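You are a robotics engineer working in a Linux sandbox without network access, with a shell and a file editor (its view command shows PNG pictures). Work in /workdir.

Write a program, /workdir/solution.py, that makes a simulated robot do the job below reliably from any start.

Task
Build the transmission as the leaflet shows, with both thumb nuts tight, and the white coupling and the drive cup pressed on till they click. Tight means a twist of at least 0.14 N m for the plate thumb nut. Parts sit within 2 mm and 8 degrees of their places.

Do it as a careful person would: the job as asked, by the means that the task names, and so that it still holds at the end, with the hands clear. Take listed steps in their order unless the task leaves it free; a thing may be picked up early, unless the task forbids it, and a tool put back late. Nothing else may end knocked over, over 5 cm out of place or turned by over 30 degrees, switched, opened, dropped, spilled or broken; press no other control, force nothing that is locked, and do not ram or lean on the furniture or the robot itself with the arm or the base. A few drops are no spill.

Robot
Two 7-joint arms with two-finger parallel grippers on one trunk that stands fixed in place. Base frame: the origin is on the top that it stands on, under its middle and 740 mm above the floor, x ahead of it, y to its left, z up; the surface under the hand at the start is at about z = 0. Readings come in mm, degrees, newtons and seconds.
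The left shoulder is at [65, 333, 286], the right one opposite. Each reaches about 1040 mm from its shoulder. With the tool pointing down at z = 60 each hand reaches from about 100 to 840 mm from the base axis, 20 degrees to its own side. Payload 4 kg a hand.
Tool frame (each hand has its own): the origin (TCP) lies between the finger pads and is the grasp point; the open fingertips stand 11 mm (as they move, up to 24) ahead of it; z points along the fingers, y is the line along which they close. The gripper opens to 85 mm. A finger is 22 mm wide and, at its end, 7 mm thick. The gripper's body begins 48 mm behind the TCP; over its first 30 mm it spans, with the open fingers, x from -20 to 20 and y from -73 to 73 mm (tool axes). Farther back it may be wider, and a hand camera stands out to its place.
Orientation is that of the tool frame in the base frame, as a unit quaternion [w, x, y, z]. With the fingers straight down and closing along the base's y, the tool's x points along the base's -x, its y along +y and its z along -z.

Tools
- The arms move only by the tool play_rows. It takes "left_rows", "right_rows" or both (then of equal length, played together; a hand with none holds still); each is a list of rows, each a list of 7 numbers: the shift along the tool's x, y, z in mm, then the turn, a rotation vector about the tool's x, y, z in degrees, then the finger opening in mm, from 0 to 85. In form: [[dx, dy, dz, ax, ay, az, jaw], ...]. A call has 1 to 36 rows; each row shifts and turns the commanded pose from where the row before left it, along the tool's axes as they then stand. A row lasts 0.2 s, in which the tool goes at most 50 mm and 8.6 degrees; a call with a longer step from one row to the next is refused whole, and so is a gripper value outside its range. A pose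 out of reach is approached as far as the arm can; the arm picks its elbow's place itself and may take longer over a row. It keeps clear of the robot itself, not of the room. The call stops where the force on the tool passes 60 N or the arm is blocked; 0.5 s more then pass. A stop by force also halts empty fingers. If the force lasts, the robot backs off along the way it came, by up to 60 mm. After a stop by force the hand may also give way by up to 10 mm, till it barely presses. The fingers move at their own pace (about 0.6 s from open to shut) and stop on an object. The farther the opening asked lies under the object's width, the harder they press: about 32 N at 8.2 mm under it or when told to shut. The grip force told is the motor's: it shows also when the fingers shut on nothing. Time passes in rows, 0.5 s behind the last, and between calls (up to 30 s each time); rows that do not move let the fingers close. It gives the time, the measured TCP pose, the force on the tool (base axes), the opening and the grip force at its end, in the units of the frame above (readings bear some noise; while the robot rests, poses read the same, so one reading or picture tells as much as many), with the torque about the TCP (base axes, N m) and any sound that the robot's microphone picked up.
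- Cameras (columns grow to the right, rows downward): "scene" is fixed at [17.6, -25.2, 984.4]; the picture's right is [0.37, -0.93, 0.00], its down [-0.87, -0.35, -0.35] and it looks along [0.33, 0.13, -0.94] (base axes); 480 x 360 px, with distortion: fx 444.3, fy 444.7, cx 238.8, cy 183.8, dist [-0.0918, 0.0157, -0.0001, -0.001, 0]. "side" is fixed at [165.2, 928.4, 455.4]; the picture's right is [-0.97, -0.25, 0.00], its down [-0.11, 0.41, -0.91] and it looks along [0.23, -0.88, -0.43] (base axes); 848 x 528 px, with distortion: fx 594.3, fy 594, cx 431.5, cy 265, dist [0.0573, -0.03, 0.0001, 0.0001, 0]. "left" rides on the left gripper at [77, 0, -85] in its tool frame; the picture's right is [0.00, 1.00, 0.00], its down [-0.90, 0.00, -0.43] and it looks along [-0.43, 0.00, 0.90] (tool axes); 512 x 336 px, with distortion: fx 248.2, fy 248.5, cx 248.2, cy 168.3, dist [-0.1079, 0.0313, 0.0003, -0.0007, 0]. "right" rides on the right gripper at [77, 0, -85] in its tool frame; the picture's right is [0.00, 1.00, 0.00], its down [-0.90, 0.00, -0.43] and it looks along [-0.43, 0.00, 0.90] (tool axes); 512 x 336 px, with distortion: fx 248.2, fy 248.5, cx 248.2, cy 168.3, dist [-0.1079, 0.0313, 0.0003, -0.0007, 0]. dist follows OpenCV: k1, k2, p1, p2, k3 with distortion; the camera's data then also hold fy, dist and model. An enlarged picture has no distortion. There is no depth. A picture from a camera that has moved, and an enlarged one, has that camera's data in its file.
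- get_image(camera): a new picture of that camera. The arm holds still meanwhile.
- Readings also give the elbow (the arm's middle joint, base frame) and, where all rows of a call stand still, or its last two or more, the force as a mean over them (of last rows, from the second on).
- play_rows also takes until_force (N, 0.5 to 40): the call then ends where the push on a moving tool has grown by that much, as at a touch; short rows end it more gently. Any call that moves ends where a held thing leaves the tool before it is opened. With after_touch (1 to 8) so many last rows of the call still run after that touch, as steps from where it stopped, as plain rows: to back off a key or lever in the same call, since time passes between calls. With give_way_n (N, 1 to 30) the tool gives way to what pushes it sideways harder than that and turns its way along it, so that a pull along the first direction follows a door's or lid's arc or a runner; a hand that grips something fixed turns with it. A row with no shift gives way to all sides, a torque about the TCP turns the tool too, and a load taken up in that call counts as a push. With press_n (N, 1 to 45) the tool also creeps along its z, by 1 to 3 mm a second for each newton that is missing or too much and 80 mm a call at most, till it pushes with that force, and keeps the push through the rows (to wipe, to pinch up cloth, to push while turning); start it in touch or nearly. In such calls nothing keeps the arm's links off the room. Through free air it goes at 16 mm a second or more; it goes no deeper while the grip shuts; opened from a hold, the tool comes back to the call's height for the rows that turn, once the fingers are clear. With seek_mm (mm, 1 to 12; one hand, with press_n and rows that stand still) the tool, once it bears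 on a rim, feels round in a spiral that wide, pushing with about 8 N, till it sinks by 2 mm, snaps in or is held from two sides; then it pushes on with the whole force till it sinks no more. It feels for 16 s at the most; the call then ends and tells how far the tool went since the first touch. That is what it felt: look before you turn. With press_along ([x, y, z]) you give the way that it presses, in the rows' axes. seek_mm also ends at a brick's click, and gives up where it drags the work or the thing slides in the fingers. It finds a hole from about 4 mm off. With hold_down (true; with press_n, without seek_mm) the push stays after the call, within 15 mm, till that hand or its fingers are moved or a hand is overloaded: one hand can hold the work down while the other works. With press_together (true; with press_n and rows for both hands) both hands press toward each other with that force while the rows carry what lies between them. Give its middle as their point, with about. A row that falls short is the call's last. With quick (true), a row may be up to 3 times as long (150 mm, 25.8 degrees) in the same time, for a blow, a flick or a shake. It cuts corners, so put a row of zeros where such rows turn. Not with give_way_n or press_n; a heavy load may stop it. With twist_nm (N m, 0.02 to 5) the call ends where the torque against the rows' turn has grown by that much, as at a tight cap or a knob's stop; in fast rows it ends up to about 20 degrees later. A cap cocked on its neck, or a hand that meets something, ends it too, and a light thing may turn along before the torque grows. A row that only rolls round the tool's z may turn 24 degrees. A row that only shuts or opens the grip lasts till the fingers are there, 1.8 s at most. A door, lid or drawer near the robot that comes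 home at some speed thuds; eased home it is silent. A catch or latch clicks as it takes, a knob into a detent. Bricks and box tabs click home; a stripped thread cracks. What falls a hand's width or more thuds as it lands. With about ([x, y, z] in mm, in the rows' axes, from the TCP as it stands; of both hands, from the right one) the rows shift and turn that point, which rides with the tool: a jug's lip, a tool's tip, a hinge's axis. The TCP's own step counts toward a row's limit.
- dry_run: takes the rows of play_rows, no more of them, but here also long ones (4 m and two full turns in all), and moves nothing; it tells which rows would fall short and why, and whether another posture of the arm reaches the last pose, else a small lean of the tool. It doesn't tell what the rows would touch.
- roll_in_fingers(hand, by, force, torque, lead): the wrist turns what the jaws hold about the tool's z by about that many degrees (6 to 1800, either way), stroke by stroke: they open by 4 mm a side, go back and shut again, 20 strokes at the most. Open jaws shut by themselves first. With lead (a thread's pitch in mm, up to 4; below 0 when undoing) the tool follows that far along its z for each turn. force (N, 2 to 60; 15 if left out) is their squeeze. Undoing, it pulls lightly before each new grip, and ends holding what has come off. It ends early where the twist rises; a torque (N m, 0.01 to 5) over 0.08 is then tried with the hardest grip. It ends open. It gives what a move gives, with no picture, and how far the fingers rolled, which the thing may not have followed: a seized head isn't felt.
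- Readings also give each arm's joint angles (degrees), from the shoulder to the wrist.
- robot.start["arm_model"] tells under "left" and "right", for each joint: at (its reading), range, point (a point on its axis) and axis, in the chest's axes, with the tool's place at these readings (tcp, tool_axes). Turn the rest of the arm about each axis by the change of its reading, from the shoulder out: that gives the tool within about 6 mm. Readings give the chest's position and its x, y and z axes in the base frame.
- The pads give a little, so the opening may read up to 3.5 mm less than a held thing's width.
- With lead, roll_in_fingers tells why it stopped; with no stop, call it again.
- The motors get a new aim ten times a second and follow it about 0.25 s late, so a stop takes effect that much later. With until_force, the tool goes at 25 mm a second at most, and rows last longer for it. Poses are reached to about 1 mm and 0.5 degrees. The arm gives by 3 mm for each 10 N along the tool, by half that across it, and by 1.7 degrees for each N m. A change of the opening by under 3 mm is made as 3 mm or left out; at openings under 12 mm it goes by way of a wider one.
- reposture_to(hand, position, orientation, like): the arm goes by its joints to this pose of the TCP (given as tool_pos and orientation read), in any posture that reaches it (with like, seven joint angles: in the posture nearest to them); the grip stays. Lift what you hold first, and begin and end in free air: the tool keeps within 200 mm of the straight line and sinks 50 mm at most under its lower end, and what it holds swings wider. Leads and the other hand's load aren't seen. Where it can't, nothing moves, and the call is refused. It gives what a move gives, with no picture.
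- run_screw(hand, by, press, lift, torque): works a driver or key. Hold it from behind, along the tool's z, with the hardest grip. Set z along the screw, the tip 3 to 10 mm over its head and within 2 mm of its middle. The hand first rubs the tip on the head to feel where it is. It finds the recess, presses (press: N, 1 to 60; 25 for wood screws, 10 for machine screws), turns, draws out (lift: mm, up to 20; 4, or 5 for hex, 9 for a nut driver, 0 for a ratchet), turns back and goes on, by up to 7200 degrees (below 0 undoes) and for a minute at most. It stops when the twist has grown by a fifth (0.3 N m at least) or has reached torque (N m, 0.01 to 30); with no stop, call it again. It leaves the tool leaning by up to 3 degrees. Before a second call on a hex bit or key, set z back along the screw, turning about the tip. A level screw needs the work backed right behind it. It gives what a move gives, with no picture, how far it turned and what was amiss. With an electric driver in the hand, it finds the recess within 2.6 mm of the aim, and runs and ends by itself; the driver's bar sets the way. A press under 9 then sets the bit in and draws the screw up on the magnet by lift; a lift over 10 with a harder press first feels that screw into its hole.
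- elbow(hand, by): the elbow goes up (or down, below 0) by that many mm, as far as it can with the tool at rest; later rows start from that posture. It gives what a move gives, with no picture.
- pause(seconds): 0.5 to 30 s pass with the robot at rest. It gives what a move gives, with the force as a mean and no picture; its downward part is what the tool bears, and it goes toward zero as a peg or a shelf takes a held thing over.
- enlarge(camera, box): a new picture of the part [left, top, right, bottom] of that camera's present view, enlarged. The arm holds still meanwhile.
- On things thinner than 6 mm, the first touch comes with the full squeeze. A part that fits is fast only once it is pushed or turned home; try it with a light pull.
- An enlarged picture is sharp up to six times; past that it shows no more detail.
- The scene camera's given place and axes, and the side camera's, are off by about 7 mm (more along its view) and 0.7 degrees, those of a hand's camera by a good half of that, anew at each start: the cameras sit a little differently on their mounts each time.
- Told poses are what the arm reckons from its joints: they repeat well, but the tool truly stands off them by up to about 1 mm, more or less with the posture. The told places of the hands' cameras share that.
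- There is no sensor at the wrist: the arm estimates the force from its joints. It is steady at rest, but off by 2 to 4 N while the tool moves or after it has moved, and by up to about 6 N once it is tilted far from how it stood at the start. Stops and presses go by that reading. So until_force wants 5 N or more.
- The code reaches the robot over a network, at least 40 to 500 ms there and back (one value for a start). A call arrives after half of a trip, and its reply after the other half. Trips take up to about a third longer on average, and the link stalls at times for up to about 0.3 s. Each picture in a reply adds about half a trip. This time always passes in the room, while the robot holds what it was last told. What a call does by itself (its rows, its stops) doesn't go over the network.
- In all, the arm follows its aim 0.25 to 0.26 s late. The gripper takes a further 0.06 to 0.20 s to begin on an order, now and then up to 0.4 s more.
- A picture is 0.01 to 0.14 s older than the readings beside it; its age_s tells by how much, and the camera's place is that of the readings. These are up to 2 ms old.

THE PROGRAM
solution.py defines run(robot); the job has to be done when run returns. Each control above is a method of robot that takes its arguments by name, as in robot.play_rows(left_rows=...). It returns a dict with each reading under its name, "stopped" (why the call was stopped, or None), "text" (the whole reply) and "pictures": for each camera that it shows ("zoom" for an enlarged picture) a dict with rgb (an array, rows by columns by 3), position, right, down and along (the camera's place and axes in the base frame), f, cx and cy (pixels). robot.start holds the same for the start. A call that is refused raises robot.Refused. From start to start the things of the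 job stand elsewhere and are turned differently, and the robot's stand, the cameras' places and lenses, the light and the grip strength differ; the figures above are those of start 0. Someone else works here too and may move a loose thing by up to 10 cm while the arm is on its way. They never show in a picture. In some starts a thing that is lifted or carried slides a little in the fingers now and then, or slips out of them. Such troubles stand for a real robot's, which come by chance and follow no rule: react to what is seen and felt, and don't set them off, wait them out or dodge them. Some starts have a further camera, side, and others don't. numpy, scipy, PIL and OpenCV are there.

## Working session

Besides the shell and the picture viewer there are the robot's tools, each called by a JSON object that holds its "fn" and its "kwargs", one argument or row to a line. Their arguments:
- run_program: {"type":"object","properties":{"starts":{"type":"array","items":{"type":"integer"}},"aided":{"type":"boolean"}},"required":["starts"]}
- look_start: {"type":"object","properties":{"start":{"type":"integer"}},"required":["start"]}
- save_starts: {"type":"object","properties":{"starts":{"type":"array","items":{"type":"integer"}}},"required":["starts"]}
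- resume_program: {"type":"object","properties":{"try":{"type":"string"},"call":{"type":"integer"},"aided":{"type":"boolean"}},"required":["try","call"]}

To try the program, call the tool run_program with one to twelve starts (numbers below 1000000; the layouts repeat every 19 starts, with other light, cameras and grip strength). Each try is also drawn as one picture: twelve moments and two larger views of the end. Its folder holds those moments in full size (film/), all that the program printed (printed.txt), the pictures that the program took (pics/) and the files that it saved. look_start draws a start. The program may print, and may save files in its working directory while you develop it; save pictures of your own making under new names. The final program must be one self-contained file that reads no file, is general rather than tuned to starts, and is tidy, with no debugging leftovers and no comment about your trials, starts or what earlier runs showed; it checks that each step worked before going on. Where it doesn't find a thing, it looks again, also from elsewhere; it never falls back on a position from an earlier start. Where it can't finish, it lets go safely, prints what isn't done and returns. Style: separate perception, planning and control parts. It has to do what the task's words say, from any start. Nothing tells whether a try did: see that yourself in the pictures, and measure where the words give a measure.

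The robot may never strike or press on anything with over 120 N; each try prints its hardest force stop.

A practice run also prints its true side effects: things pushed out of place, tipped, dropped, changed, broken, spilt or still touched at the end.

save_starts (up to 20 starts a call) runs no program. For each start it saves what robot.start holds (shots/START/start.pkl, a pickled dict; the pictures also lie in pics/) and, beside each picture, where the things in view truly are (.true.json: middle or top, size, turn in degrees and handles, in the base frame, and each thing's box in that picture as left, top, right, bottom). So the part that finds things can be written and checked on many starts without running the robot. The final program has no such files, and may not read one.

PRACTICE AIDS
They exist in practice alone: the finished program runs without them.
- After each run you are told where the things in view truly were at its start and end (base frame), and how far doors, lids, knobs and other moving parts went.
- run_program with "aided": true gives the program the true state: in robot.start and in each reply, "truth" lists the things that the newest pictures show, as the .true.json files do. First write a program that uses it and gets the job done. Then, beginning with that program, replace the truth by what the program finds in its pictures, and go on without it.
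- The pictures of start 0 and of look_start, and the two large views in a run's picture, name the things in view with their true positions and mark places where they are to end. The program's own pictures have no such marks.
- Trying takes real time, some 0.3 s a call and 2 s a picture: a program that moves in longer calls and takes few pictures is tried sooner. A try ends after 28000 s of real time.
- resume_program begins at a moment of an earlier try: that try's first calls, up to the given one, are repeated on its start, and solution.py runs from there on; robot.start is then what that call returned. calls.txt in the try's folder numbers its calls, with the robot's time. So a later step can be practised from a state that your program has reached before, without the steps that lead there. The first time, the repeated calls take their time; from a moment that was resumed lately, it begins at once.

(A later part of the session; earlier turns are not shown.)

```bash
cd /workdir; ls -la . src dev runs; wc -l src/* dev/*.py
```

```text
.:
total 68
drwxr-xr-x  8 agent agent  4096 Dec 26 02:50 .
drwxr-xr-x 22 root  root   4096 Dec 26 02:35 ..
drwxr-xr-x  2 agent agent  4096 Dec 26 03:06 dev
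drwxr-xr-x  2 agent agent  4096 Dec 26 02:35 pics
drwxr-xr-x  9 agent agent  4096 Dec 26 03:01 runs
drwxr-xr-x 21 agent agent  4096 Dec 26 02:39 shots
-rw-r--r--  1 agent agent 33858 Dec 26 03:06 solution.py
drwxr-xr-x  2 agent agent  4096 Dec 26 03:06 src
drwxr-xr-x  3 agent agent  4096 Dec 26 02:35 start0

dev:
total 48
drwxr-xr-x 2 agent agent 4096 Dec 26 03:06 .
drwxr-xr-x 8 agent agent 4096 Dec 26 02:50 ..
-rw-r--r-- 1 agent agent 3401 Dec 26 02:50 ba.py
-rw-r--r-- 1 agent agent 4157 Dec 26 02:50 fit0.py
-rw-r--r-- 1 agent agent 1091 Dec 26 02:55 g1.py
-rw-r--r-- 1 agent agent 1380 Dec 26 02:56 g2.py
-rw-r--r-- 1 agent agent 2921 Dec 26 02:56 g3.py
-rw-r--r-- 1 agent agent 1770 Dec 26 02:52 kin0.py
-rw-r--r-- 1 agent agent 3247 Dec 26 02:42 lib0.py
-rw-r--r-- 1 agent agent  763 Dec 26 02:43 mont.py
-rw-r--r-- 1 agent agent 1842 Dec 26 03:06 t_survey.py

runs:
total 36
drwxr-xr-x 9 agent agent 4096 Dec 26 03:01 .
drwxr-xr-x 8 agent agent 4096 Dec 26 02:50 ..
drwxr-xr-x 3 agent agent 4096 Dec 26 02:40 002_start1
drwxr-xr-x 4 agent agent 4096 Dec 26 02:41 003_start0
drwxr-xr-x 4 agent agent 4096 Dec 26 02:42 004_start0
drwxr-xr-x 4 agent agent 4096 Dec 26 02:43 005_start0
drwxr-xr-x 4 agent agent 4096 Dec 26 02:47 006_start0
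drwxr-xr-x 4 agent agent 4096 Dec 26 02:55 007_start0
drwxr-xr-x 4 agent agent 4096 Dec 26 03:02 008_start19

src:
total 48
drwxr-xr-x 2 agent agent  4096 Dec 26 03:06 .
drwxr-xr-x 8 agent agent  4096 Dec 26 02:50 ..
-rw-r--r-- 1 agent agent  7147 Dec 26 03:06 a_head.py
-rw-r--r-- 1 agent agent  6897 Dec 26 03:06 b_kit.py
-rw-r--r-- 1 agent agent 10781 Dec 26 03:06 c_see.py
-rw-r--r-- 1 agent agent  3028 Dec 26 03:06 e_plan.py
-rw-r--r-- 1 agent agent  4163 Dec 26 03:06 g_arm.py
  186 src/a_head.py
  139 src/b_kit.py
  205 src/c_see.py
   53 src/e_plan.py
   92 src/g_arm.py
   56 dev/ba.py
   68 dev/fit0.py
   18 dev/g1.py
   26 dev/g2.py
   46 dev/g3.py
   31 dev/kin0.py
   60 dev/lib0.py
   13 dev/mont.py
   32 dev/t_survey.py
 1025 total
```

```bash
cd /workdir; cat src/a_head.py src/b_kit.py
```

```text
"""Builds the crawler transmission shown on the leaflet, with two arms and their hand cameras.

Parts of this file: geometry, the kit, perception, planning, control and the job.
Lengths are in mm and angles in degrees; a pose is a 4 x 4 matrix.
"""
import itertools
import math
from dataclasses import dataclass, field

import cv2
import numpy as np
from scipy import ndimage
from scipy.spatial.transform import Rotation


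class Trouble(Exception):
    """A step did not go as planned, and may be tried again."""


class GiveUp(Exception):
    """The job cannot be finished."""


# ======================================================================================
# Geometry
# ======================================================================================

def frame(rotation=np.eye(3), position=(0, 0, 0)):
    pose = np.eye(4)
    pose[:3, :3], pose[:3, 3] = rotation, position
    return pose


def inverse(pose):
    return frame(pose[:3, :3].T, -pose[:3, :3].T @ pose[:3, 3])


def apply(pose, points):
    return np.asarray(points) @ pose[:3, :3].T + pose[:3, 3]


def shift(x=0.0, y=0.0, z=0.0):
    return frame(position=(x, y, z))


def turn(axis, degrees):
    return frame(Rotation.from_euler(axis, degrees, degrees=True).as_matrix())


def twist(step):
    """The pose for a shift (first three numbers) and a rotation vector (last three)."""
    return frame(Rotation.from_rotvec(step[3:], degrees=True).as_matrix(), step[:3])


def untwist(pose):
    return np.r_[pose[:3, 3], Rotation.from_matrix(pose[:3, :3]).as_rotvec(degrees=True)]


def unit(vectors):
    return vectors / (np.linalg.norm(vectors, axis=-1, keepdims=True) + 1e-12)


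def angle_between(a, b):
    return math.degrees(math.acos(np.clip(np.dot(a, b), -1, 1)))


def lean(pose):
    """The angle between a pose's z and the vertical."""
    return angle_between(pose[:3, 2], (0, 0, 1))


def heading(pose):
    return math.degrees(math.atan2(pose[1, 0], pose[0, 0]))


def grid(*axes):
    return np.stack(np.meshgrid(*axes, indexing="ij"), -1).reshape(-1, len(axes)).astype(float)


def span(reach, step):
    count = math.ceil(reach / step)
    return np.arange(-count, count + 1) * step


def circle(radius, z, x=0.0):
    """Edge samples (point and tangent) on a level circle."""
    angle = np.linspace(0, 2 * np.pi, max(16, int(5 * radius)), endpoint=False)
    cos, sin = np.cos(angle), np.sin(angle)
    return np.stack([x + radius * cos, radius * sin, z + 0 * angle, -sin, cos, 0 * angle], 1)


def line(start, end, step):
    start, end = np.array(start, float), np.array(end, float)
    count = max(2, int(np.linalg.norm(end - start) / step))
    share = (np.arange(count) + 0.5)[:, None] / count
    return np.hstack([start + share * (end - start), np.tile(unit(end - start), (count, 1))])


def polygon(corners, z, step=2.5):
    return np.vstack([line((*a, z), (*b, z), step) for a, b in zip(corners, corners[1:] + corners[:1])])


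class Shape:
    """A union of upright cylinders (x, y, radius, z0, z1) and boxes (low corner, high corner),
    with its sharp edges and, from the lowest up, its bores (x, radius, z0, z1)."""

    def __init__(self, edges=(), cylinders=(), boxes=(), bores=()):
        self.edges = np.vstack([np.zeros((0, 6)), *edges])
        self.cylinders, self.bores = list(cylinders), list(bores)
        self.boxes = [(np.array(low, float), np.array(high, float)) for low, high in boxes]
        bounds = self.boxes + [((x - r, y - r, z0), (x + r, y + r, z1)) for x, y, r, z0, z1 in self.cylinders]
        self.low, self.high = np.min([b[0] for b in bounds], 0), np.max([b[1] for b in bounds], 0)
        self.middle = (self.low + self.high) / 2
        self.size = np.linalg.norm(self.high - self.low) / 2

    def corners(self):
        return grid(*zip(self.low, self.high))

    def distance(self, points):
        """The distance of points from the solid; below zero inside it."""
        nearest = np.full(points.shape[:-1], np.inf)
        gaps = [np.maximum(low - points, points - high) for low, high in self.boxes]
        for x, y, radius, z0, z1 in self.cylinders:
            gaps.append(np.stack([np.hypot(points[..., 0] - x, points[..., 1] - y) - radius,
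                                  np.maximum(z0 - points[..., 2], points[..., 2] - z1)], -1))
        for gap in gaps:
            outside = np.sqrt((np.maximum(gap, 0) ** 2).sum(-1))
            nearest = np.minimum(nearest, outside + np.minimum(gap.max(-1), 0))
        return nearest

    def hides(self, points, eye, margin):
        """Which points the solid, grown by a margin, hides from the eye."""
        points, hidden = points.copy(), np.zeros(len(points), bool)
        for x, radius, z0, z1 in self.bores:
            within = (np.hypot(points[:, 0] - x, points[:, 1]) < radius + 0.1) & \
                     (points[:, 2] > z0 - 0.1) & (points[:, 2] < z1)
            inner = points[within]
            points[within] = inner + (eye - inner) * ((z1 - inner[:, 2]) / (eye[2] - inner[:, 2]))[:, None]
            hidden |= within & (np.hypot(points[:, 0] - x, points[:, 1]) > radius + 0.1)
        ray = eye - points + 1e-9
        for low, high in self.boxes:
            a, b = (low - margin - points) / ray, (high + margin - points) / ray
            hidden |= np.maximum(np.minimum(a, b).max(1), 0) < np.minimum(np.maximum(a, b).min(1), 1)
        for x, y, radius, z0, z1 in self.cylinders:
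            a, b = (z0 - margin - points[:, 2]) / ray[:, 2], (z1 + margin - points[:, 2]) / ray[:, 2]
            enter, leave = np.maximum(np.minimum(a, b), 0), np.minimum(np.maximum(a, b), 1)
            off, flat = points[:, :2] - (x, y), ray[:, :2]
            closest = np.clip(-(off * flat).sum(1) / (flat ** 2).sum(1), enter, leave)
            hidden |= (enter < leave) & (((off + closest[:, None] * flat) ** 2).sum(1) < (radius + margin) ** 2)
        return hidden

    def outline(self, eye):
        """Samples of the edges and silhouettes that an eye sees."""
        samples = [self.edges]
        for x, y, radius, z0, z1 in self.cylinders:
            away = math.hypot(eye[0] - x, eye[1] - y)
            if away > radius + 0.15 * abs(eye[2] - z1):
                for side in (-1, 1):
                    angle = math.atan2(eye[1] - y, eye[0] - x) + side * math.acos(radius / away)
                    foot = (x + radius * math.cos(angle), y + radius * math.sin(angle))
                    step = 1.2 * math.hypot(away, eye[2] - z1) / away
                    samples.append(line((*foot, z0), (*foot, z1), step))
        samples = np.vstack(samples)
        return samples[~self.hides(samples[:, :3], eye, -0.15)]


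@dataclass(eq=False)
class Solid:
    shape: Shape
    pose: np.ndarray

    @property
    def middle(self):
        return apply(self.pose, self.shape.middle)

    def corners(self):
        return apply(self.pose, self.shape.corners())

    def distance(self, points):
        return self.shape.distance(apply(inverse(self.pose), points))

    def hides(self, points, eye, margin=0.7):
        back = inverse(self.pose)
        return self.shape.hides(apply(back, points), apply(back, eye), margin)


# ======================================================================================
# The kit and the robot's own measures
# ======================================================================================

POCKETS = (-39.0, -11.0, 29.0)  # along the base, from its MOTOR end
STUDS = (-74.0, 74.0)
LOWER_TOP, UPPER_TOP, PLATE_THICKNESS, POCKET_DEPTH, STUD_TOP = 24.0, 63.0, 8.0, 4.0, 69.0
MAT_TOP, PEG_SHOULDER, PLATE_REST = 7.0, 14.0, 15.0


def plate_shape(bottom, on_block):
    """One of the two red plates; the lower one comes with its block and studs."""
    top = bottom + PLATE_THICKNESS
    floor = top - POCKET_DEPTH
    centres = ((72, 12), (-72, 12), (-72, -12), (72, -12))
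    rim = [(x + 15.9 * math.cos(a), y + 15.9 * math.sin(a)) for quarter, (x, y) in enumerate(centres)
           for a in np.radians(90 * quarter + 22.5 * np.arange(5))]
    edges = [polygon(rim, top), polygon(rim, bottom)]
    edges += [circle(r, z, x) for x in POCKETS for r, z in ((11.55, top), (6.5, floor), (6.5, bottom))]
    bores = [(x, *bore) for x in POCKETS for bore in ((6.5, bottom, floor), (11.55, floor, top))]
    boxes = [((-87.9, -12, bottom), (87.9, 12, top)), ((-72, -27.9, bottom), (72, 27.9, top))]
    cylinders = [(x, y, 15.7, bottom, top) for x, y in centres]
    if on_block:
        edges.append(polygon([(97.6, 41.8), (-97.6, 41.8), (-97.6, -41.8), (97.6, -41.8)], bottom - 0.4, 4))
        edges += [circle(2.05, STUD_TOP, x) for x in STUDS]
        boxes.append(((-97.6, -41.8, 0), (97.6, 41.8, bottom - 0.4)))
        cylinders += [(x, 0, 2.9, top, STUD_TOP - 1) for x in STUDS]
    else:
        edges += [circle(3.6, z, x) for x in STUDS for z in (top, bottom)]
        bores += [(x, 3.6, bottom, top) for x in STUDS]
    return Shape(edges, cylinders, boxes, bores)


def round_shape(cylinders, rims):
    return Shape([circle(*rim) for rim in rims], [(0, 0, *cylinder) for cylinder in cylinders])


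def gear_shape(radius, height):
    return round_shape([(3.75, 1.1, height - 1.1), (5.75, 8, 35), (radius, 15, 27)],
                       [(2.6, height), (3.75, height - 1.1), (5.75, 35), (5.75, 27), (radius, 27),
                        (radius, 15), (5.75, 15), (5.75, 8), (3.75, 1.1), (2.6, 0)])


@dataclass(eq=False)
class Kind:
    """A sort of part. Its frame has the origin in the middle of its foot and z along its axis."""
    name: str
    shape: Shape
    count: int
    height: float
    zones: tuple = ()          # where it may be gripped: (z0, z1, width)
    hold: float = 8.0          # the length of contact with the pads that is wanted
    entry: float = 0.0         # how far it goes down after it first meets its place
    reversible: bool = False   # whether either end may be the top
    most_tilt: float = 60.0    # the largest angle between tool and axis when it is fitted
    colour: str = ""
    rests: tuple = ()          # the leans in which it can lie when it isn't upright


BASE = Kind("base", plate_shape(LOWER_TOP - PLATE_THICKNESS, True), 1, STUD_TOP)
PLATE = Kind("upper plate", plate_shape(0, False), 1, 8, ((0, 8, 56),), 6.5, 20, most_tilt=0)
BEARING = Kind("bearing", round_shape([(10.95, 0, 7)], [(r, z) for r in (10.8, 9.45, 5.55, 4.45) for z in (0, 7)]),
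               6, 7, ((0, 7, 22),), 4.5, 4, True, 20, "blue", (30, 90))
SMALL_GEAR = Kind("small gear", gear_shape(12.8, 56), 1, 56, ((15, 27, 23), (35, 55, 7.5)), 10, 8,
                  colour="brass", rests=(63, 90, 105))
IDLER_GEAR = Kind("idler gear", gear_shape(16.8, 48), 1, 48, ((15, 27, 31), (35, 47, 7.5)), 10, 8,
                  colour="steel", rests=(52, 90, 119))
LARGE_GEAR = Kind("large gear", gear_shape(24.8, 56), 1, 56, ((15, 27, 47), (35, 55, 7.5)), 10, 8,
                  colour="black", rests=(37, 90, 124))
SLEEVE = Kind("sleeve", round_shape([(7.8, 0, 31)], [(r, z) for r in (7.75, 4.15) for z in (0, 31)]),
              2, 31, ((0, 31, 15.5),), 14, 45, True, colour="steel", rests=(90,))
NUT = Kind("thumb nut", round_shape([(10, 0.5, 13)], [(10, 13), (3.2, 13), (10, 0.5), (3.2, 0)]),
           2, 13, ((1, 13, 20),), 9, 6, most_tilt=0, colour="brass", rests=(34, 90))
CUP = Kind("drive cup", round_shape([(8.95, 0, 21)], [(8.9, 21), (6.75, 21), (5.95, 20.2), (8.9, 0)]),
           1, 21, ((0, 21, 18),), 12, 8, most_tilt=0, colour="black", rests=(90,))
COUPLING = Kind("coupling", round_shape([(8, 0, 9.4), (5.5, 9.4, 13.9)],
                                        [(8, 0), (8, 3.9), (8, 5.8), (8, 9.4), (5.5, 13.9), (4.5, 15)]),
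                1, 15, ((0, 9.4, 16),), 7, 8, most_tilt=0, colour="white", rests=(90, 180))
ROUND_KINDS = (BEARING, LARGE_GEAR, IDLER_GEAR, SMALL_GEAR, SLEEVE, NUT, CUP, COUPLING)


@dataclass(eq=False)
class Part(Solid):
    kind: Kind = None
    score: float = 0.0


def part_at(kind, pose, score=0.0):
    return Part(kind.shape, pose, kind, score)


@dataclass(eq=False)
class Slot:
    """A part's place in the finished transmission, in the base's frame."""
    name: str
    kind: Kind
    x: float
    z: float
    filled: bool = False

    def pose(self, base):
        return base @ shift(self.x, 0, self.z)


def leaflet_steps():
    ends, shafts = ("motor end", "axle end"), ("motor", "idler", "axle")
    gear_foot = LOWER_TOP - POCKET_DEPTH + BEARING.height - 8
    shaft_top = gear_foot + SMALL_GEAR.height
    return ([Slot(f"lower {s} bearing", BEARING, x, LOWER_TOP - POCKET_DEPTH) for s, x in zip(shafts, POCKETS)]
            + [Slot(k.name, k, x, gear_foot) for k, x in zip((SMALL_GEAR, IDLER_GEAR, LARGE_GEAR), POCKETS)]
            + [Slot(f"sleeve at the {end}", SLEEVE, x, LOWER_TOP) for end, x in zip(ends, STUDS)]
            + [Slot("upper plate", PLATE, 0, UPPER_TOP - PLATE_THICKNESS)]
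            + [Slot(f"upper {s} bearing", BEARING, x, UPPER_TOP - POCKET_DEPTH) for s, x in zip(shafts, POCKETS)]
            + [Slot(f"thumb nut at the {end}", NUT, x, UPPER_TOP) for end, x in zip(ends, STUDS)]
            + [Slot("drive cup", CUP, POCKETS[2], shaft_top - CUP.entry),
               Slot("coupling", COUPLING, POCKETS[0], shaft_top - COUPLING.entry)])


TOOL_DOWN = turn("y", 180)
FULL_OPENING, PAD_HALF_WIDTH, PAD_LENGTH, WRIST_LENGTH = 85.0, 11.0, 37.5, 310.0


def fingertip(opening):
    """How far the fingertips stand ahead of the TCP."""
    return math.sqrt(57.15 ** 2 - (opening / 2 - 6) ** 2) - 32.85


def finger_shape(opening):
    """The fingers and their links, as they block the hand camera's view."""
    half, tip = opening / 2, fingertip(opening)
    boxes = []
    for side in (-1, 1):
        for width, inner, outer, near, far in ((11, 0, 7.5, 0, 38), (7.5, 7, 13, 6, 42), (14, 2, 31, 37, 56),
                                               (20, -8, 42, 56, 75)):
            y = sorted((side * (half + inner), side * (half + outer)))
            boxes.append(((-width, y[0], tip - far), (width, y[1], tip - near)))
    return Shape(boxes=boxes)
```

```bash
cd /workdir; cat src/c_see.py src/e_plan.py
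```

```text
# ======================================================================================
# Perception: fitting the kit's shapes to the edges in pictures
# ======================================================================================

EDGE_LEVEL = 0.012  # the slope of root brightness, per pixel, that counts as half an edge
DIRECTIONS = 12


def slopes(rgb, blur):
    root = cv2.GaussianBlur(np.sqrt(rgb.astype(np.float32) / 255), (0, 0), blur)
    return cv2.Sobel(root, -1, 1, 0, scale=1 / 8), cv2.Sobel(root, -1, 0, 1, scale=1 / 8)


def edge_strength(gx, gy, nx, ny):
    """How much more the colour changes along the normal (nx, ny) than across it."""
    along, across = gx * nx + gy * ny, gy * nx - gx * ny
    return np.maximum(np.sqrt((along ** 2).sum(-1)) - np.sqrt((across ** 2).sum(-1)), 0)


def sample(image, pixels, method=cv2.INTER_LINEAR):
    """The image's values at a table of pixel places."""
    pixels = pixels.astype(np.float32)
    return cv2.remap(image, pixels[..., 0], pixels[..., 1], method)


class View:
    """An enlarged picture with its pinhole camera and the fingers that stand in it."""

    def __init__(self, picture, correction, fingers):
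        self.rgb, self.focal = picture["rgb"], picture["f"]
        self.centre = np.array([picture["cx"], picture["cy"]])
        self.told = frame(np.stack([picture["right"], picture["down"], picture["along"]], 1), picture["position"])
        self.pose, self.fingers = self.told @ correction, fingers
        self.gx, self.gy = slopes(self.rgb, 0.8)
        self.tables = {}

    @property
    def eye(self):
        return self.pose[:3, 3]

    def project(self, points):
        local = apply(inverse(self.pose), points)
        return self.centre + self.focal * local[..., :2] / np.maximum(local[..., 2:], 1)

    def on_level(self, pixels, z):
        """Where the rays through pixels meet the level z."""
        flat = (np.asarray(pixels, float) - self.centre) / self.focal
        rays = np.concatenate([flat, np.ones_like(flat[..., :1])], -1) @ self.pose[:3, :3].T
        return self.eye + rays * (z - self.eye[2]) / rays[..., 2:]

    def grain(self, point):
        """The size of a pixel at a point."""
        return max(apply(inverse(self.pose), point)[2], 1) / self.focal

    def shows(self, points, hiders=()):
        pixels = self.project(points)
        shown = ((pixels > 3) & (pixels < np.array(self.rgb.shape[1::-1]) - 4)).all(-1)
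        for solid in (self.fingers, *hiders):
            if shown.any():
                shown[shown] = ~solid.hides(points[shown], self.eye)
        return shown

    def outline(self, shape, pose, hiders=()):
        """The shape's visible edge samples: points, tangents and normals in the picture."""
        samples = shape.outline(apply(inverse(pose), self.eye))
        points, tangents = apply(pose, samples[:, :3]), samples[:, 3:] @ pose[:3, :3].T
        shown = self.shows(points, hiders)
        points, tangents = points[shown], tangents[shown]
        normals = unit(self.project(points + 0.1 * tangents) - self.project(points))[:, ::-1] * (1, -1)
        return points, tangents, normals

    def match(self, shape, pose, hiders, reach):
        """For each edge sample: its point, the way across the edge, how far along that way
        the best edge in the picture lies, and how clear that edge is."""
        points, tangents, normals = self.outline(shape, pose, hiders)
        across = unit(np.cross(points - self.eye, tangents))
        if not len(points):
            return points, across, np.zeros(0), np.zeros(0)
        grain = self.grain(points.mean(0))
        reach = max(reach, 1.5 * grain)
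        steps = span(reach, 0.6 * grain)
        pixels = self.project(points[:, None] + across[:, None] * steps[:, None])
        profile = edge_strength(sample(self.gx, pixels), sample(self.gy, pixels), *normals.T[:, :, None, None])
        before, here, after = profile[:, :-2], profile[:, 1:-1], profile[:, 2:]
        clear = np.where((here >= before) & (here > after), here ** 2 / (here ** 2 + EDGE_LEVEL ** 2), 0)
        best = np.arange(len(points)), (clear * here ** 0.25 * np.exp(-1.5 * (steps[1:-1] / reach) ** 2)).argmax(1)
        bend = np.minimum(before[best] - 2 * here[best] + after[best], -1e-9)
        offset = steps[1:-1][best[1]] + 0.3 * grain * np.clip((before[best] - after[best]) / bend, -1, 1)
        return points, across, offset, clear[best]

    def edge_table(self, scale):
        """For each edge direction, a reduced map that is near 1 close to such an edge."""
        if scale not in self.tables:
            small = cv2.resize(self.rgb, None, fx=1 / scale, fy=1 / scale, interpolation=cv2.INTER_AREA)
            gx, gy = slopes(small, 0.7)
            maps = []
            for angle in np.arange(DIRECTIONS) * np.pi / DIRECTIONS:
                strength = edge_strength(gx, gy, math.cos(angle), math.sin(angle)) ** 2
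                clear = strength / (strength + (1.5 * EDGE_LEVEL) ** 2)
                maps.append(np.pad((clear + cv2.dilate(clear, np.ones((3, 3)))) / 2, 1))
            self.tables[scale] = np.array(maps, np.float32)
        return self.tables[scale]

    def support(self, shape, pose, shifts, grain, hiders=(), most=150):
        """For each shift of the pose, the mean edge evidence along the outline; and its samples' count."""
        points, _, normals = self.outline(shape, pose, hiders)
        count = len(points)
        if not count:
            return np.zeros(len(shifts)), 0
        chosen = np.linspace(0, count - 1, min(count, most)).astype(int)
        points, normals = points[chosen], normals[chosen]
        scale = max(1, round(grain / self.grain(points.mean(0))))
        table = self.edge_table(scale)
        _, rows, columns = table.shape
        local = apply(inverse(self.pose), points).T.astype(np.float32)
        moved = (shifts @ self.pose[:3, :3]).T.astype(np.float32)[:, :, None]
        zoom = np.float32(self.focal / scale) / (local[2] + moved[2])
        cx, cy = np.float32((self.centre + 0.5) / scale + 1)
        column = np.clip((local[0] + moved[0]) * zoom + cx, 0, columns - 1).astype(np.int32)
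        row = np.clip((local[1] + moved[1]) * zoom + cy, 0, rows - 1).astype(np.int32)
        layer = np.round(np.arctan2(normals[:, 1], normals[:, 0]) * DIRECTIONS / np.pi).astype(np.int32) % DIRECTIONS
        return table.ravel()[(layer * rows + row) * columns + column].mean(1), count


def search(shape, poses, shifts, views, grain, hiders=()):
    """Of all the poses, each moved by all the shifts, the one that the edges support best."""
    best, best_score = poses[0], -1
    for pose in poses:
        found = [view.support(shape, pose, shifts, grain, hiders) for view in views]
        scores = sum(evidence * count for evidence, count in found) / (sum(count for _, count in found) + 20)
        if scores.max() > best_score:
            best, best_score = shift(*shifts[scores.argmax()]) @ pose, scores.max()
    return best


def levers(points, across, pivot):
    """How a small twist of the pivot's frame moves edge points across their edges."""
    local, way = apply(inverse(pivot), points), across @ pivot[:3, :3]
    return np.hstack([way, np.radians(np.cross(local, way))])


def robust_step(rows, offsets, weights, now, spread, reach):
    """The least-squares step that moves samples onto their edges, held to zero by the spread."""
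    step, prior = np.zeros(len(now)), 1 / np.asarray(spread, float) ** 2
    for width in (reach, reach / 2, reach / 3, reach / 3):
        trust = 4 * weights / (1 + ((rows @ step - offsets) / width) ** 2)
        step = np.linalg.solve(rows.T @ (rows * trust[:, None]) + np.diag(prior),
                               rows.T @ (offsets * trust) - prior * now)
    return step


def fit(shape, pose, views, spread, hiders=(), reaches=(1.5, 1.0, 0.7, 0.5, 0.4), expected=None):
    """Refines a pose. The spread tells how far, in its own axes, it may differ from the expected."""
    middle = shift(*shape.middle)
    expected = pose if expected is None else expected
    for reach in reaches:
        points, across, offsets, weights = map(np.concatenate, zip(*(v.match(shape, pose, hiders, reach)
                                                                     for v in views)))
        now = untwist(inverse(expected @ middle) @ pose @ middle)
        step = robust_step(levers(points, across, pose @ middle), offsets, weights, now, spread, reach)
        pose = pose @ middle @ twist(step) @ inverse(middle)
    return pose


def agreement(shape, pose, views, hiders=(), tolerance=0.35):
    """The share of a shape's visible outline that lies on edges in the pictures."""
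    total, count = 0.0, 0
    for view in views:
        width = max(tolerance, view.grain(apply(pose, shape.middle)))
        _, _, offsets, weights = view.match(shape, pose, hiders, 1.5 * width)
        total += (weights * np.exp(-0.5 * (offsets / width) ** 2)).sum()
        count += len(weights)
    return total / (count + 15)


def calibrate(views, base, hiders):
    """The correction of a hand camera's mounting, and the base's pose, from several views of the base."""
    shape, rows, offsets = BASE.shape, [], []
    for view in views:
        seen = search(shape, [base @ turn("z", a) for a in (-2, 0, 2)], grid(span(21, 1.5), span(21, 1.5), span(8, 4)),
                      [view], 1.2, hiders)
        seen = fit(shape, seen, [view], (20, 20, 20, 0.3, 0.3, 5), hiders, (4, 3, 2, 1.5, 1, 0.7))
        rows.append(np.hstack([np.eye(3)[:, :2], -view.told[:3, :3]]))
        offsets.append(seen)
    rows, places = np.vstack(rows), np.concatenate([seen[:3, 3] for seen in offsets])
    trust = np.ones(len(places))
    for _ in range(5):
        solution = np.linalg.lstsq(rows * trust[:, None], places * trust, rcond=None)[0]
        trust = 1 / np.hypot(1, rows @ solution - places)
    spin = np.median([heading(inverse(base) @ seen) for seen in offsets])
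    level = shift(*solution[:2]) @ turn("z", heading(base) + spin)
    state = np.r_[np.zeros(6), solution[2:], np.zeros(3)]
    spread = (20, 20, 0.05, 0.01, 0.01, 5, 10, 10, 10, 0.5, 0.5, 0.5)
    for reach in (3, 2.5, 2, 1.5, 1, 0.7, 0.6, 0.5):
        base, found = level @ twist(state[:6]), []
        for view in views:
            view.pose = view.told @ twist(state[6:])
            points, across, offset, weight = view.match(shape, base, hiders, reach)
            found.append((np.hstack([levers(points, across, base), -levers(points, across, view.pose)]), offset, weight))
        state = state + robust_step(*map(np.concatenate, zip(*found)), state, spread, reach)
    for view in views:
        view.pose = view.told @ twist(state[6:])
    return twist(state[6:]), level @ twist(state[:6])


# ======================================================================================
# Planning: reach
# ======================================================================================

class Chain:
    """The kinematics of one arm."""

    def __init__(self, start, hand):
        model, chest = start["arm_model"][hand], np.array(start["chest position"], float)
        self.zero, self.limits = np.array(model["at"], float), np.array(model["range"], float)
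        self.points, self.axes = np.array(model["point"]) + chest, unit(np.array(model["axis"], float))
        self.tool = frame(np.array(model["tool_axes"]).T, model["tcp"] + chest)
        self.crosses = [np.cross(np.eye(3), axis) for axis in self.axes]

    def forward(self, joints):
        """The tool's pose, and a point on and the direction of each joint's axis."""
        rotation, offset, points, axes = np.eye(3), np.zeros(3), [], []
        for angle, point, axis, cross in zip(np.radians(joints - self.zero), self.points, self.axes, self.crosses):
            points.append(rotation @ point + offset)
            axes.append(rotation @ axis)
            rotation = rotation @ (np.eye(3) + math.sin(angle) * cross + (1 - math.cos(angle)) * cross @ cross)
            offset = points[-1] - rotation @ point
        return frame(rotation, offset) @ self.tool, np.array(points), np.array(axes)

    def solve(self, pose, near=None):
        """The joint angles for a tool pose with the elbow up, or None if the joints don't allow it."""
        wrist = pose[:3, 3] - WRIST_LENGTH * pose[:3, 2] - self.points[1]
        if not 230 < np.linalg.norm(wrist) < 735:
            return None
        if near is None:
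            azimuth = math.degrees(math.atan2(wrist[1], wrist[0])) * self.axes[0][2]
            near = np.array([azimuth, 30, 0, 100, 0, 50, 0])
            near[6] = heading(inverse(self.forward(near)[0]) @ pose) * np.sign(self.axes[6] @ self.tool[:3, 2])
        joints = np.array(near, float)
        for _ in range(25):
            now, points, axes = self.forward(joints)
            error = np.r_[pose[:3, 3] - now[:3, 3],
                          300 * Rotation.from_matrix(pose[:3, :3] @ now[:3, :3].T).as_rotvec(),
                          -300 * math.radians(joints[2])]
            if abs(error).max() < 0.3:
                joints = (joints + 180) % 360 - 180
                return joints if self.margin(joints) > 0 else None
            slope = np.vstack([np.cross(axes, now[:3, 3] - points).T, 300 * axes.T, 300 * np.eye(7)[2]])
            step = np.linalg.solve(slope.T @ slope + 50 * np.eye(7), slope.T @ error)
            joints += np.degrees(step / max(1, abs(step).max() / 0.5))
        return None

    def margin(self, joints):
        """How far the joints are from their ends, from a stretched elbow and from a straight wrist."""
        ends = np.minimum(joints - self.limits[:, 0], self.limits[:, 1] - joints) - (5, 5, 5, 2.5, 5, 4, 12)
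        return min(ends.min(), joints[3] - 18, abs(joints[5]) - 9)
```

```bash
cd /workdir; cat src/g_arm.py dev/t_survey.py dev/mont.py; cat /tmp/m.py
```

```text
# ======================================================================================
# Control: one arm
# ======================================================================================

class Link:
    """The calls to the robot, and the newest readings."""

    def __init__(self, robot):
        self.robot, self.readings = robot, dict(robot.start)

    def call(self, control, **arguments):
        try:
            reply = getattr(self.robot, control)(**arguments)
        except self.robot.Refused as refusal:
            raise Trouble(f"{control} was refused: {refusal}") from None
        self.readings.update(reply)
        return reply


class Arm:
    def __init__(self, link, hand):
        self.link, self.hand = link, hand
        start = link.robot.start
        self.chain, self.lens = Chain(start, hand), start["pictures"][hand]
        self.mount = inverse(self.pose) @ frame(np.stack([self.lens[k] for k in ("right", "down", "along")], 1),
                                                self.lens["position"])
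        self.correction = np.eye(4)
        self.aim, self.jaw = self.pose, min(self.opening, FULL_OPENING)

    def reading(self, name):
        return np.array(self.link.readings[f"{self.hand}_{name}"], float)

    @property
    def pose(self):
        return frame(Rotation.from_quat(np.roll(self.reading("orientation"), -1)).as_matrix(), self.reading("tool_pos"))

    @property
    def joints(self):
        return self.reading("joint angles")

    @property
    def opening(self):
        return float(self.reading("grip_width"))

    def play(self, rows, **options):
        rows = [[float(value) for value in row] + [float(self.jaw)] for row in rows]
        return self.link.call("play_rows", **{f"{self.hand}_rows": rows}, **options)

    def move(self, goal, stride=40.0, **options):
        """Goes straight to a pose. Returns why the move was stopped, or None."""
        whole = untwist(inverse(self.aim) @ goal)
        count = max(1, math.ceil(max(np.linalg.norm(whole[:3]) / stride, np.linalg.norm(whole[3:]) / 8)))
        poses = [self.aim @ twist(whole * k / count) for k in range(count + 1)]
        rows = [untwist(inverse(a) @ b) for a, b in zip(poses, poses[1:])]
        for first in range(0, count, 36):
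            stopped = self.play(rows[first:first + 36], **options)["stopped"]
            if stopped:
                self.aim = self.pose
                return stopped
        self.aim = goal
        return None

    def swing(self, goal, joints):
        """Goes to a pose by the joints. Returns why the move was stopped, or None."""
        quaternion = np.roll(Rotation.from_matrix(goal[:3, :3]).as_quat(), 1)
        stopped = self.link.call("reposture_to", hand=self.hand, position=goal[:3, 3].tolist(),
                                 orientation=quaternion.tolist(), like=joints.tolist())["stopped"]
        self.aim = self.pose if stopped else goal
        return stopped

    def set_jaw(self, opening):
        self.jaw = min(max(opening, 0.0), FULL_OPENING)
        self.play([np.zeros(6)])

    def picture(self, box):
        reply = self.link.call("enlarge", camera=self.hand, box=[int(round(value)) for value in box])
        return View(reply["pictures"]["zoom"], self.correction, Solid(finger_shape(self.opening), self.pose))

    def look_at(self, points):
        """An enlarged picture that holds the points, as far as the camera's field does."""
        local = apply(inverse(self.pose @ self.mount @ self.correction), points)
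        flat = local[:, :2] / np.maximum(local[:, 2:], 30)
        square = np.minimum((flat ** 2).sum(1, keepdims=True), 2)
        k1, k2 = self.lens.get("dist", (0, 0))[:2]
        pixels = flat * (1 + k1 * square + k2 * square ** 2) * self.lens["f"] + (self.lens["cx"], self.lens["cy"])
        whole = np.array(self.lens["rgb"].shape[1::-1], float)
        low, high = np.clip(pixels.min(0), 0, whole), np.clip(pixels.max(0), 0, whole)
        size = whole * np.clip(((high - low + 6) / whole).max(), 1 / 6, 1)
        corner = np.clip((low + high - size) / 2, 0, whole - size)
        return self.picture([*corner, *(corner + size)])


import pickle
def run(robot):
    link=Link(robot); arms={h:Arm(link,h) for h in ('left','right')}; out=dict(survey=[],cal={},truth=robot.start.get('truth'),start={k:v for k,v in robot.start.items()})
    def keep(a,v): return dict(rgb=v.rgb,f=v.focal,cx=v.centre[0],cy=v.centre[1],right=v.told[:3,0],down=v.told[:3,1],along=v.told[:3,2],position=v.told[:3,3],tool=a.pose,w=a.opening,hand=a.hand,q=a.joints)
    def go(a,T):
        q=a.chain.solve(T)
        if q is None: print('no ik',a.hand,T[:3,3]); return False
        s=a.swing(T,q)
        if s: print(s)
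        return True
    def park(a):
        q=np.array([0,-5,0,65,0,60,0.]); a.swing(a.chain.forward(q)[0],q)
    for a in arms.values(): a.move(shift(z=max(0,330-a.pose[2,3]))@a.aim)
    b=[t for t in robot.start['truth'] if t['name']=='transmission base'][0]
    base=shift(*b['centre'][:2])@turn('z',b['yaw'])
    park(arms['right'])
    for h,sg in (('left',1),('right',-1)):
        a=arms[h]
        for x,y,yaw in ((190,390,0),(190,130,0),(430,130,180),(430,390,180)):
            T=turn('z',yaw)@turn('y',13)@TOOL_DOWN; T[:3,3]=np.array([x,sg*y,420])-T[:3,:3]@a.mount[:3,3]
            t=link.readings['t']
            if go(a,T):
                print(h,x,y,a.joints,link.readings['t']-t)
                for box in ((80,0,256,116),(240,0,416,116),(80,104,256,220),(240,104,416,220)):
                    out['survey'].append(keep(a,a.picture(box)))
        L=[]
        for yaw,dx,z in ((180,0,200),(180,40,135),(180,-40,135),(180+sg*-90,0,135),(180+sg*90,0,135),(180+sg*170,0,135)):
            T=shift(base[0,3]+dx,base[1,3]+dx*.7,z)@turn('z',yaw)@TOOL_DOWN
            if go(a,T): L.append(keep(a,a.look_at(apply(base,grid([-90,90],[-30,30],[24])))))
        out['cal'][h]=L
        a.move(shift(z=150)@a.aim); park(a)
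    pickle.dump(out,open('survey.pkl','wb'))
import numpy as np, cv2
def mont(ims, cols, path, size=None, labels=None):
    ims=[i['rgb'] if isinstance(i,dict) else i for i in ims]
    if size is None: size=(max(i.shape[1] for i in ims),max(i.shape[0] for i in ims))
    rows=(len(ims)+cols-1)//cols
    W=np.zeros((rows*size[1],cols*size[0],3),np.uint8)
    for k,im in enumerate(ims):
        if im.ndim==2: im=np.dstack([im]*3)
        s=min(size[0]/im.shape[1],size[1]/im.shape[0])
        im=cv2.resize(im,None,fx=s,fy=s,interpolation=cv2.INTER_AREA if s<1 else cv2.INTER_CUBIC)[:size[1],:size[0]].copy()
        if labels: cv2.putText(im,str(labels[k]),(3,14),0,0.45,(255,255,0),1)
        y,x=size[1]*(k//cols),size[0]*(k%cols); W[y:y+im.shape[0],x:x+im.shape[1]]=im
    cv2.imwrite(path,W[...,::-1])
import json,glob
for s in range(19):
    th={}
    L=[]
    for c in ['scene','right','left','side']:
        try: d=json.load(open(f'shots/{s}/pics/000_{c}.true.json'))
        except: continue
        for t in d['things']:
            k=(t['name'],tuple(t['centre']))
            if k not in th: th[k]=t
    print('--',s, [c for c in ['scene','right','left','side'] if glob.glob(f'shots/{s}/pics/000_{c}.png')])
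    for k,t in th.items():
        if t['name']=='sealed bearing': print('  B',t['centre'],end='');continue
        print('\n  ' if t['name']=='small gear' else '  ',t['name'],t['centre'],t['size'],t['yaw'],t['tilt'],t['foot_top_z'])
```

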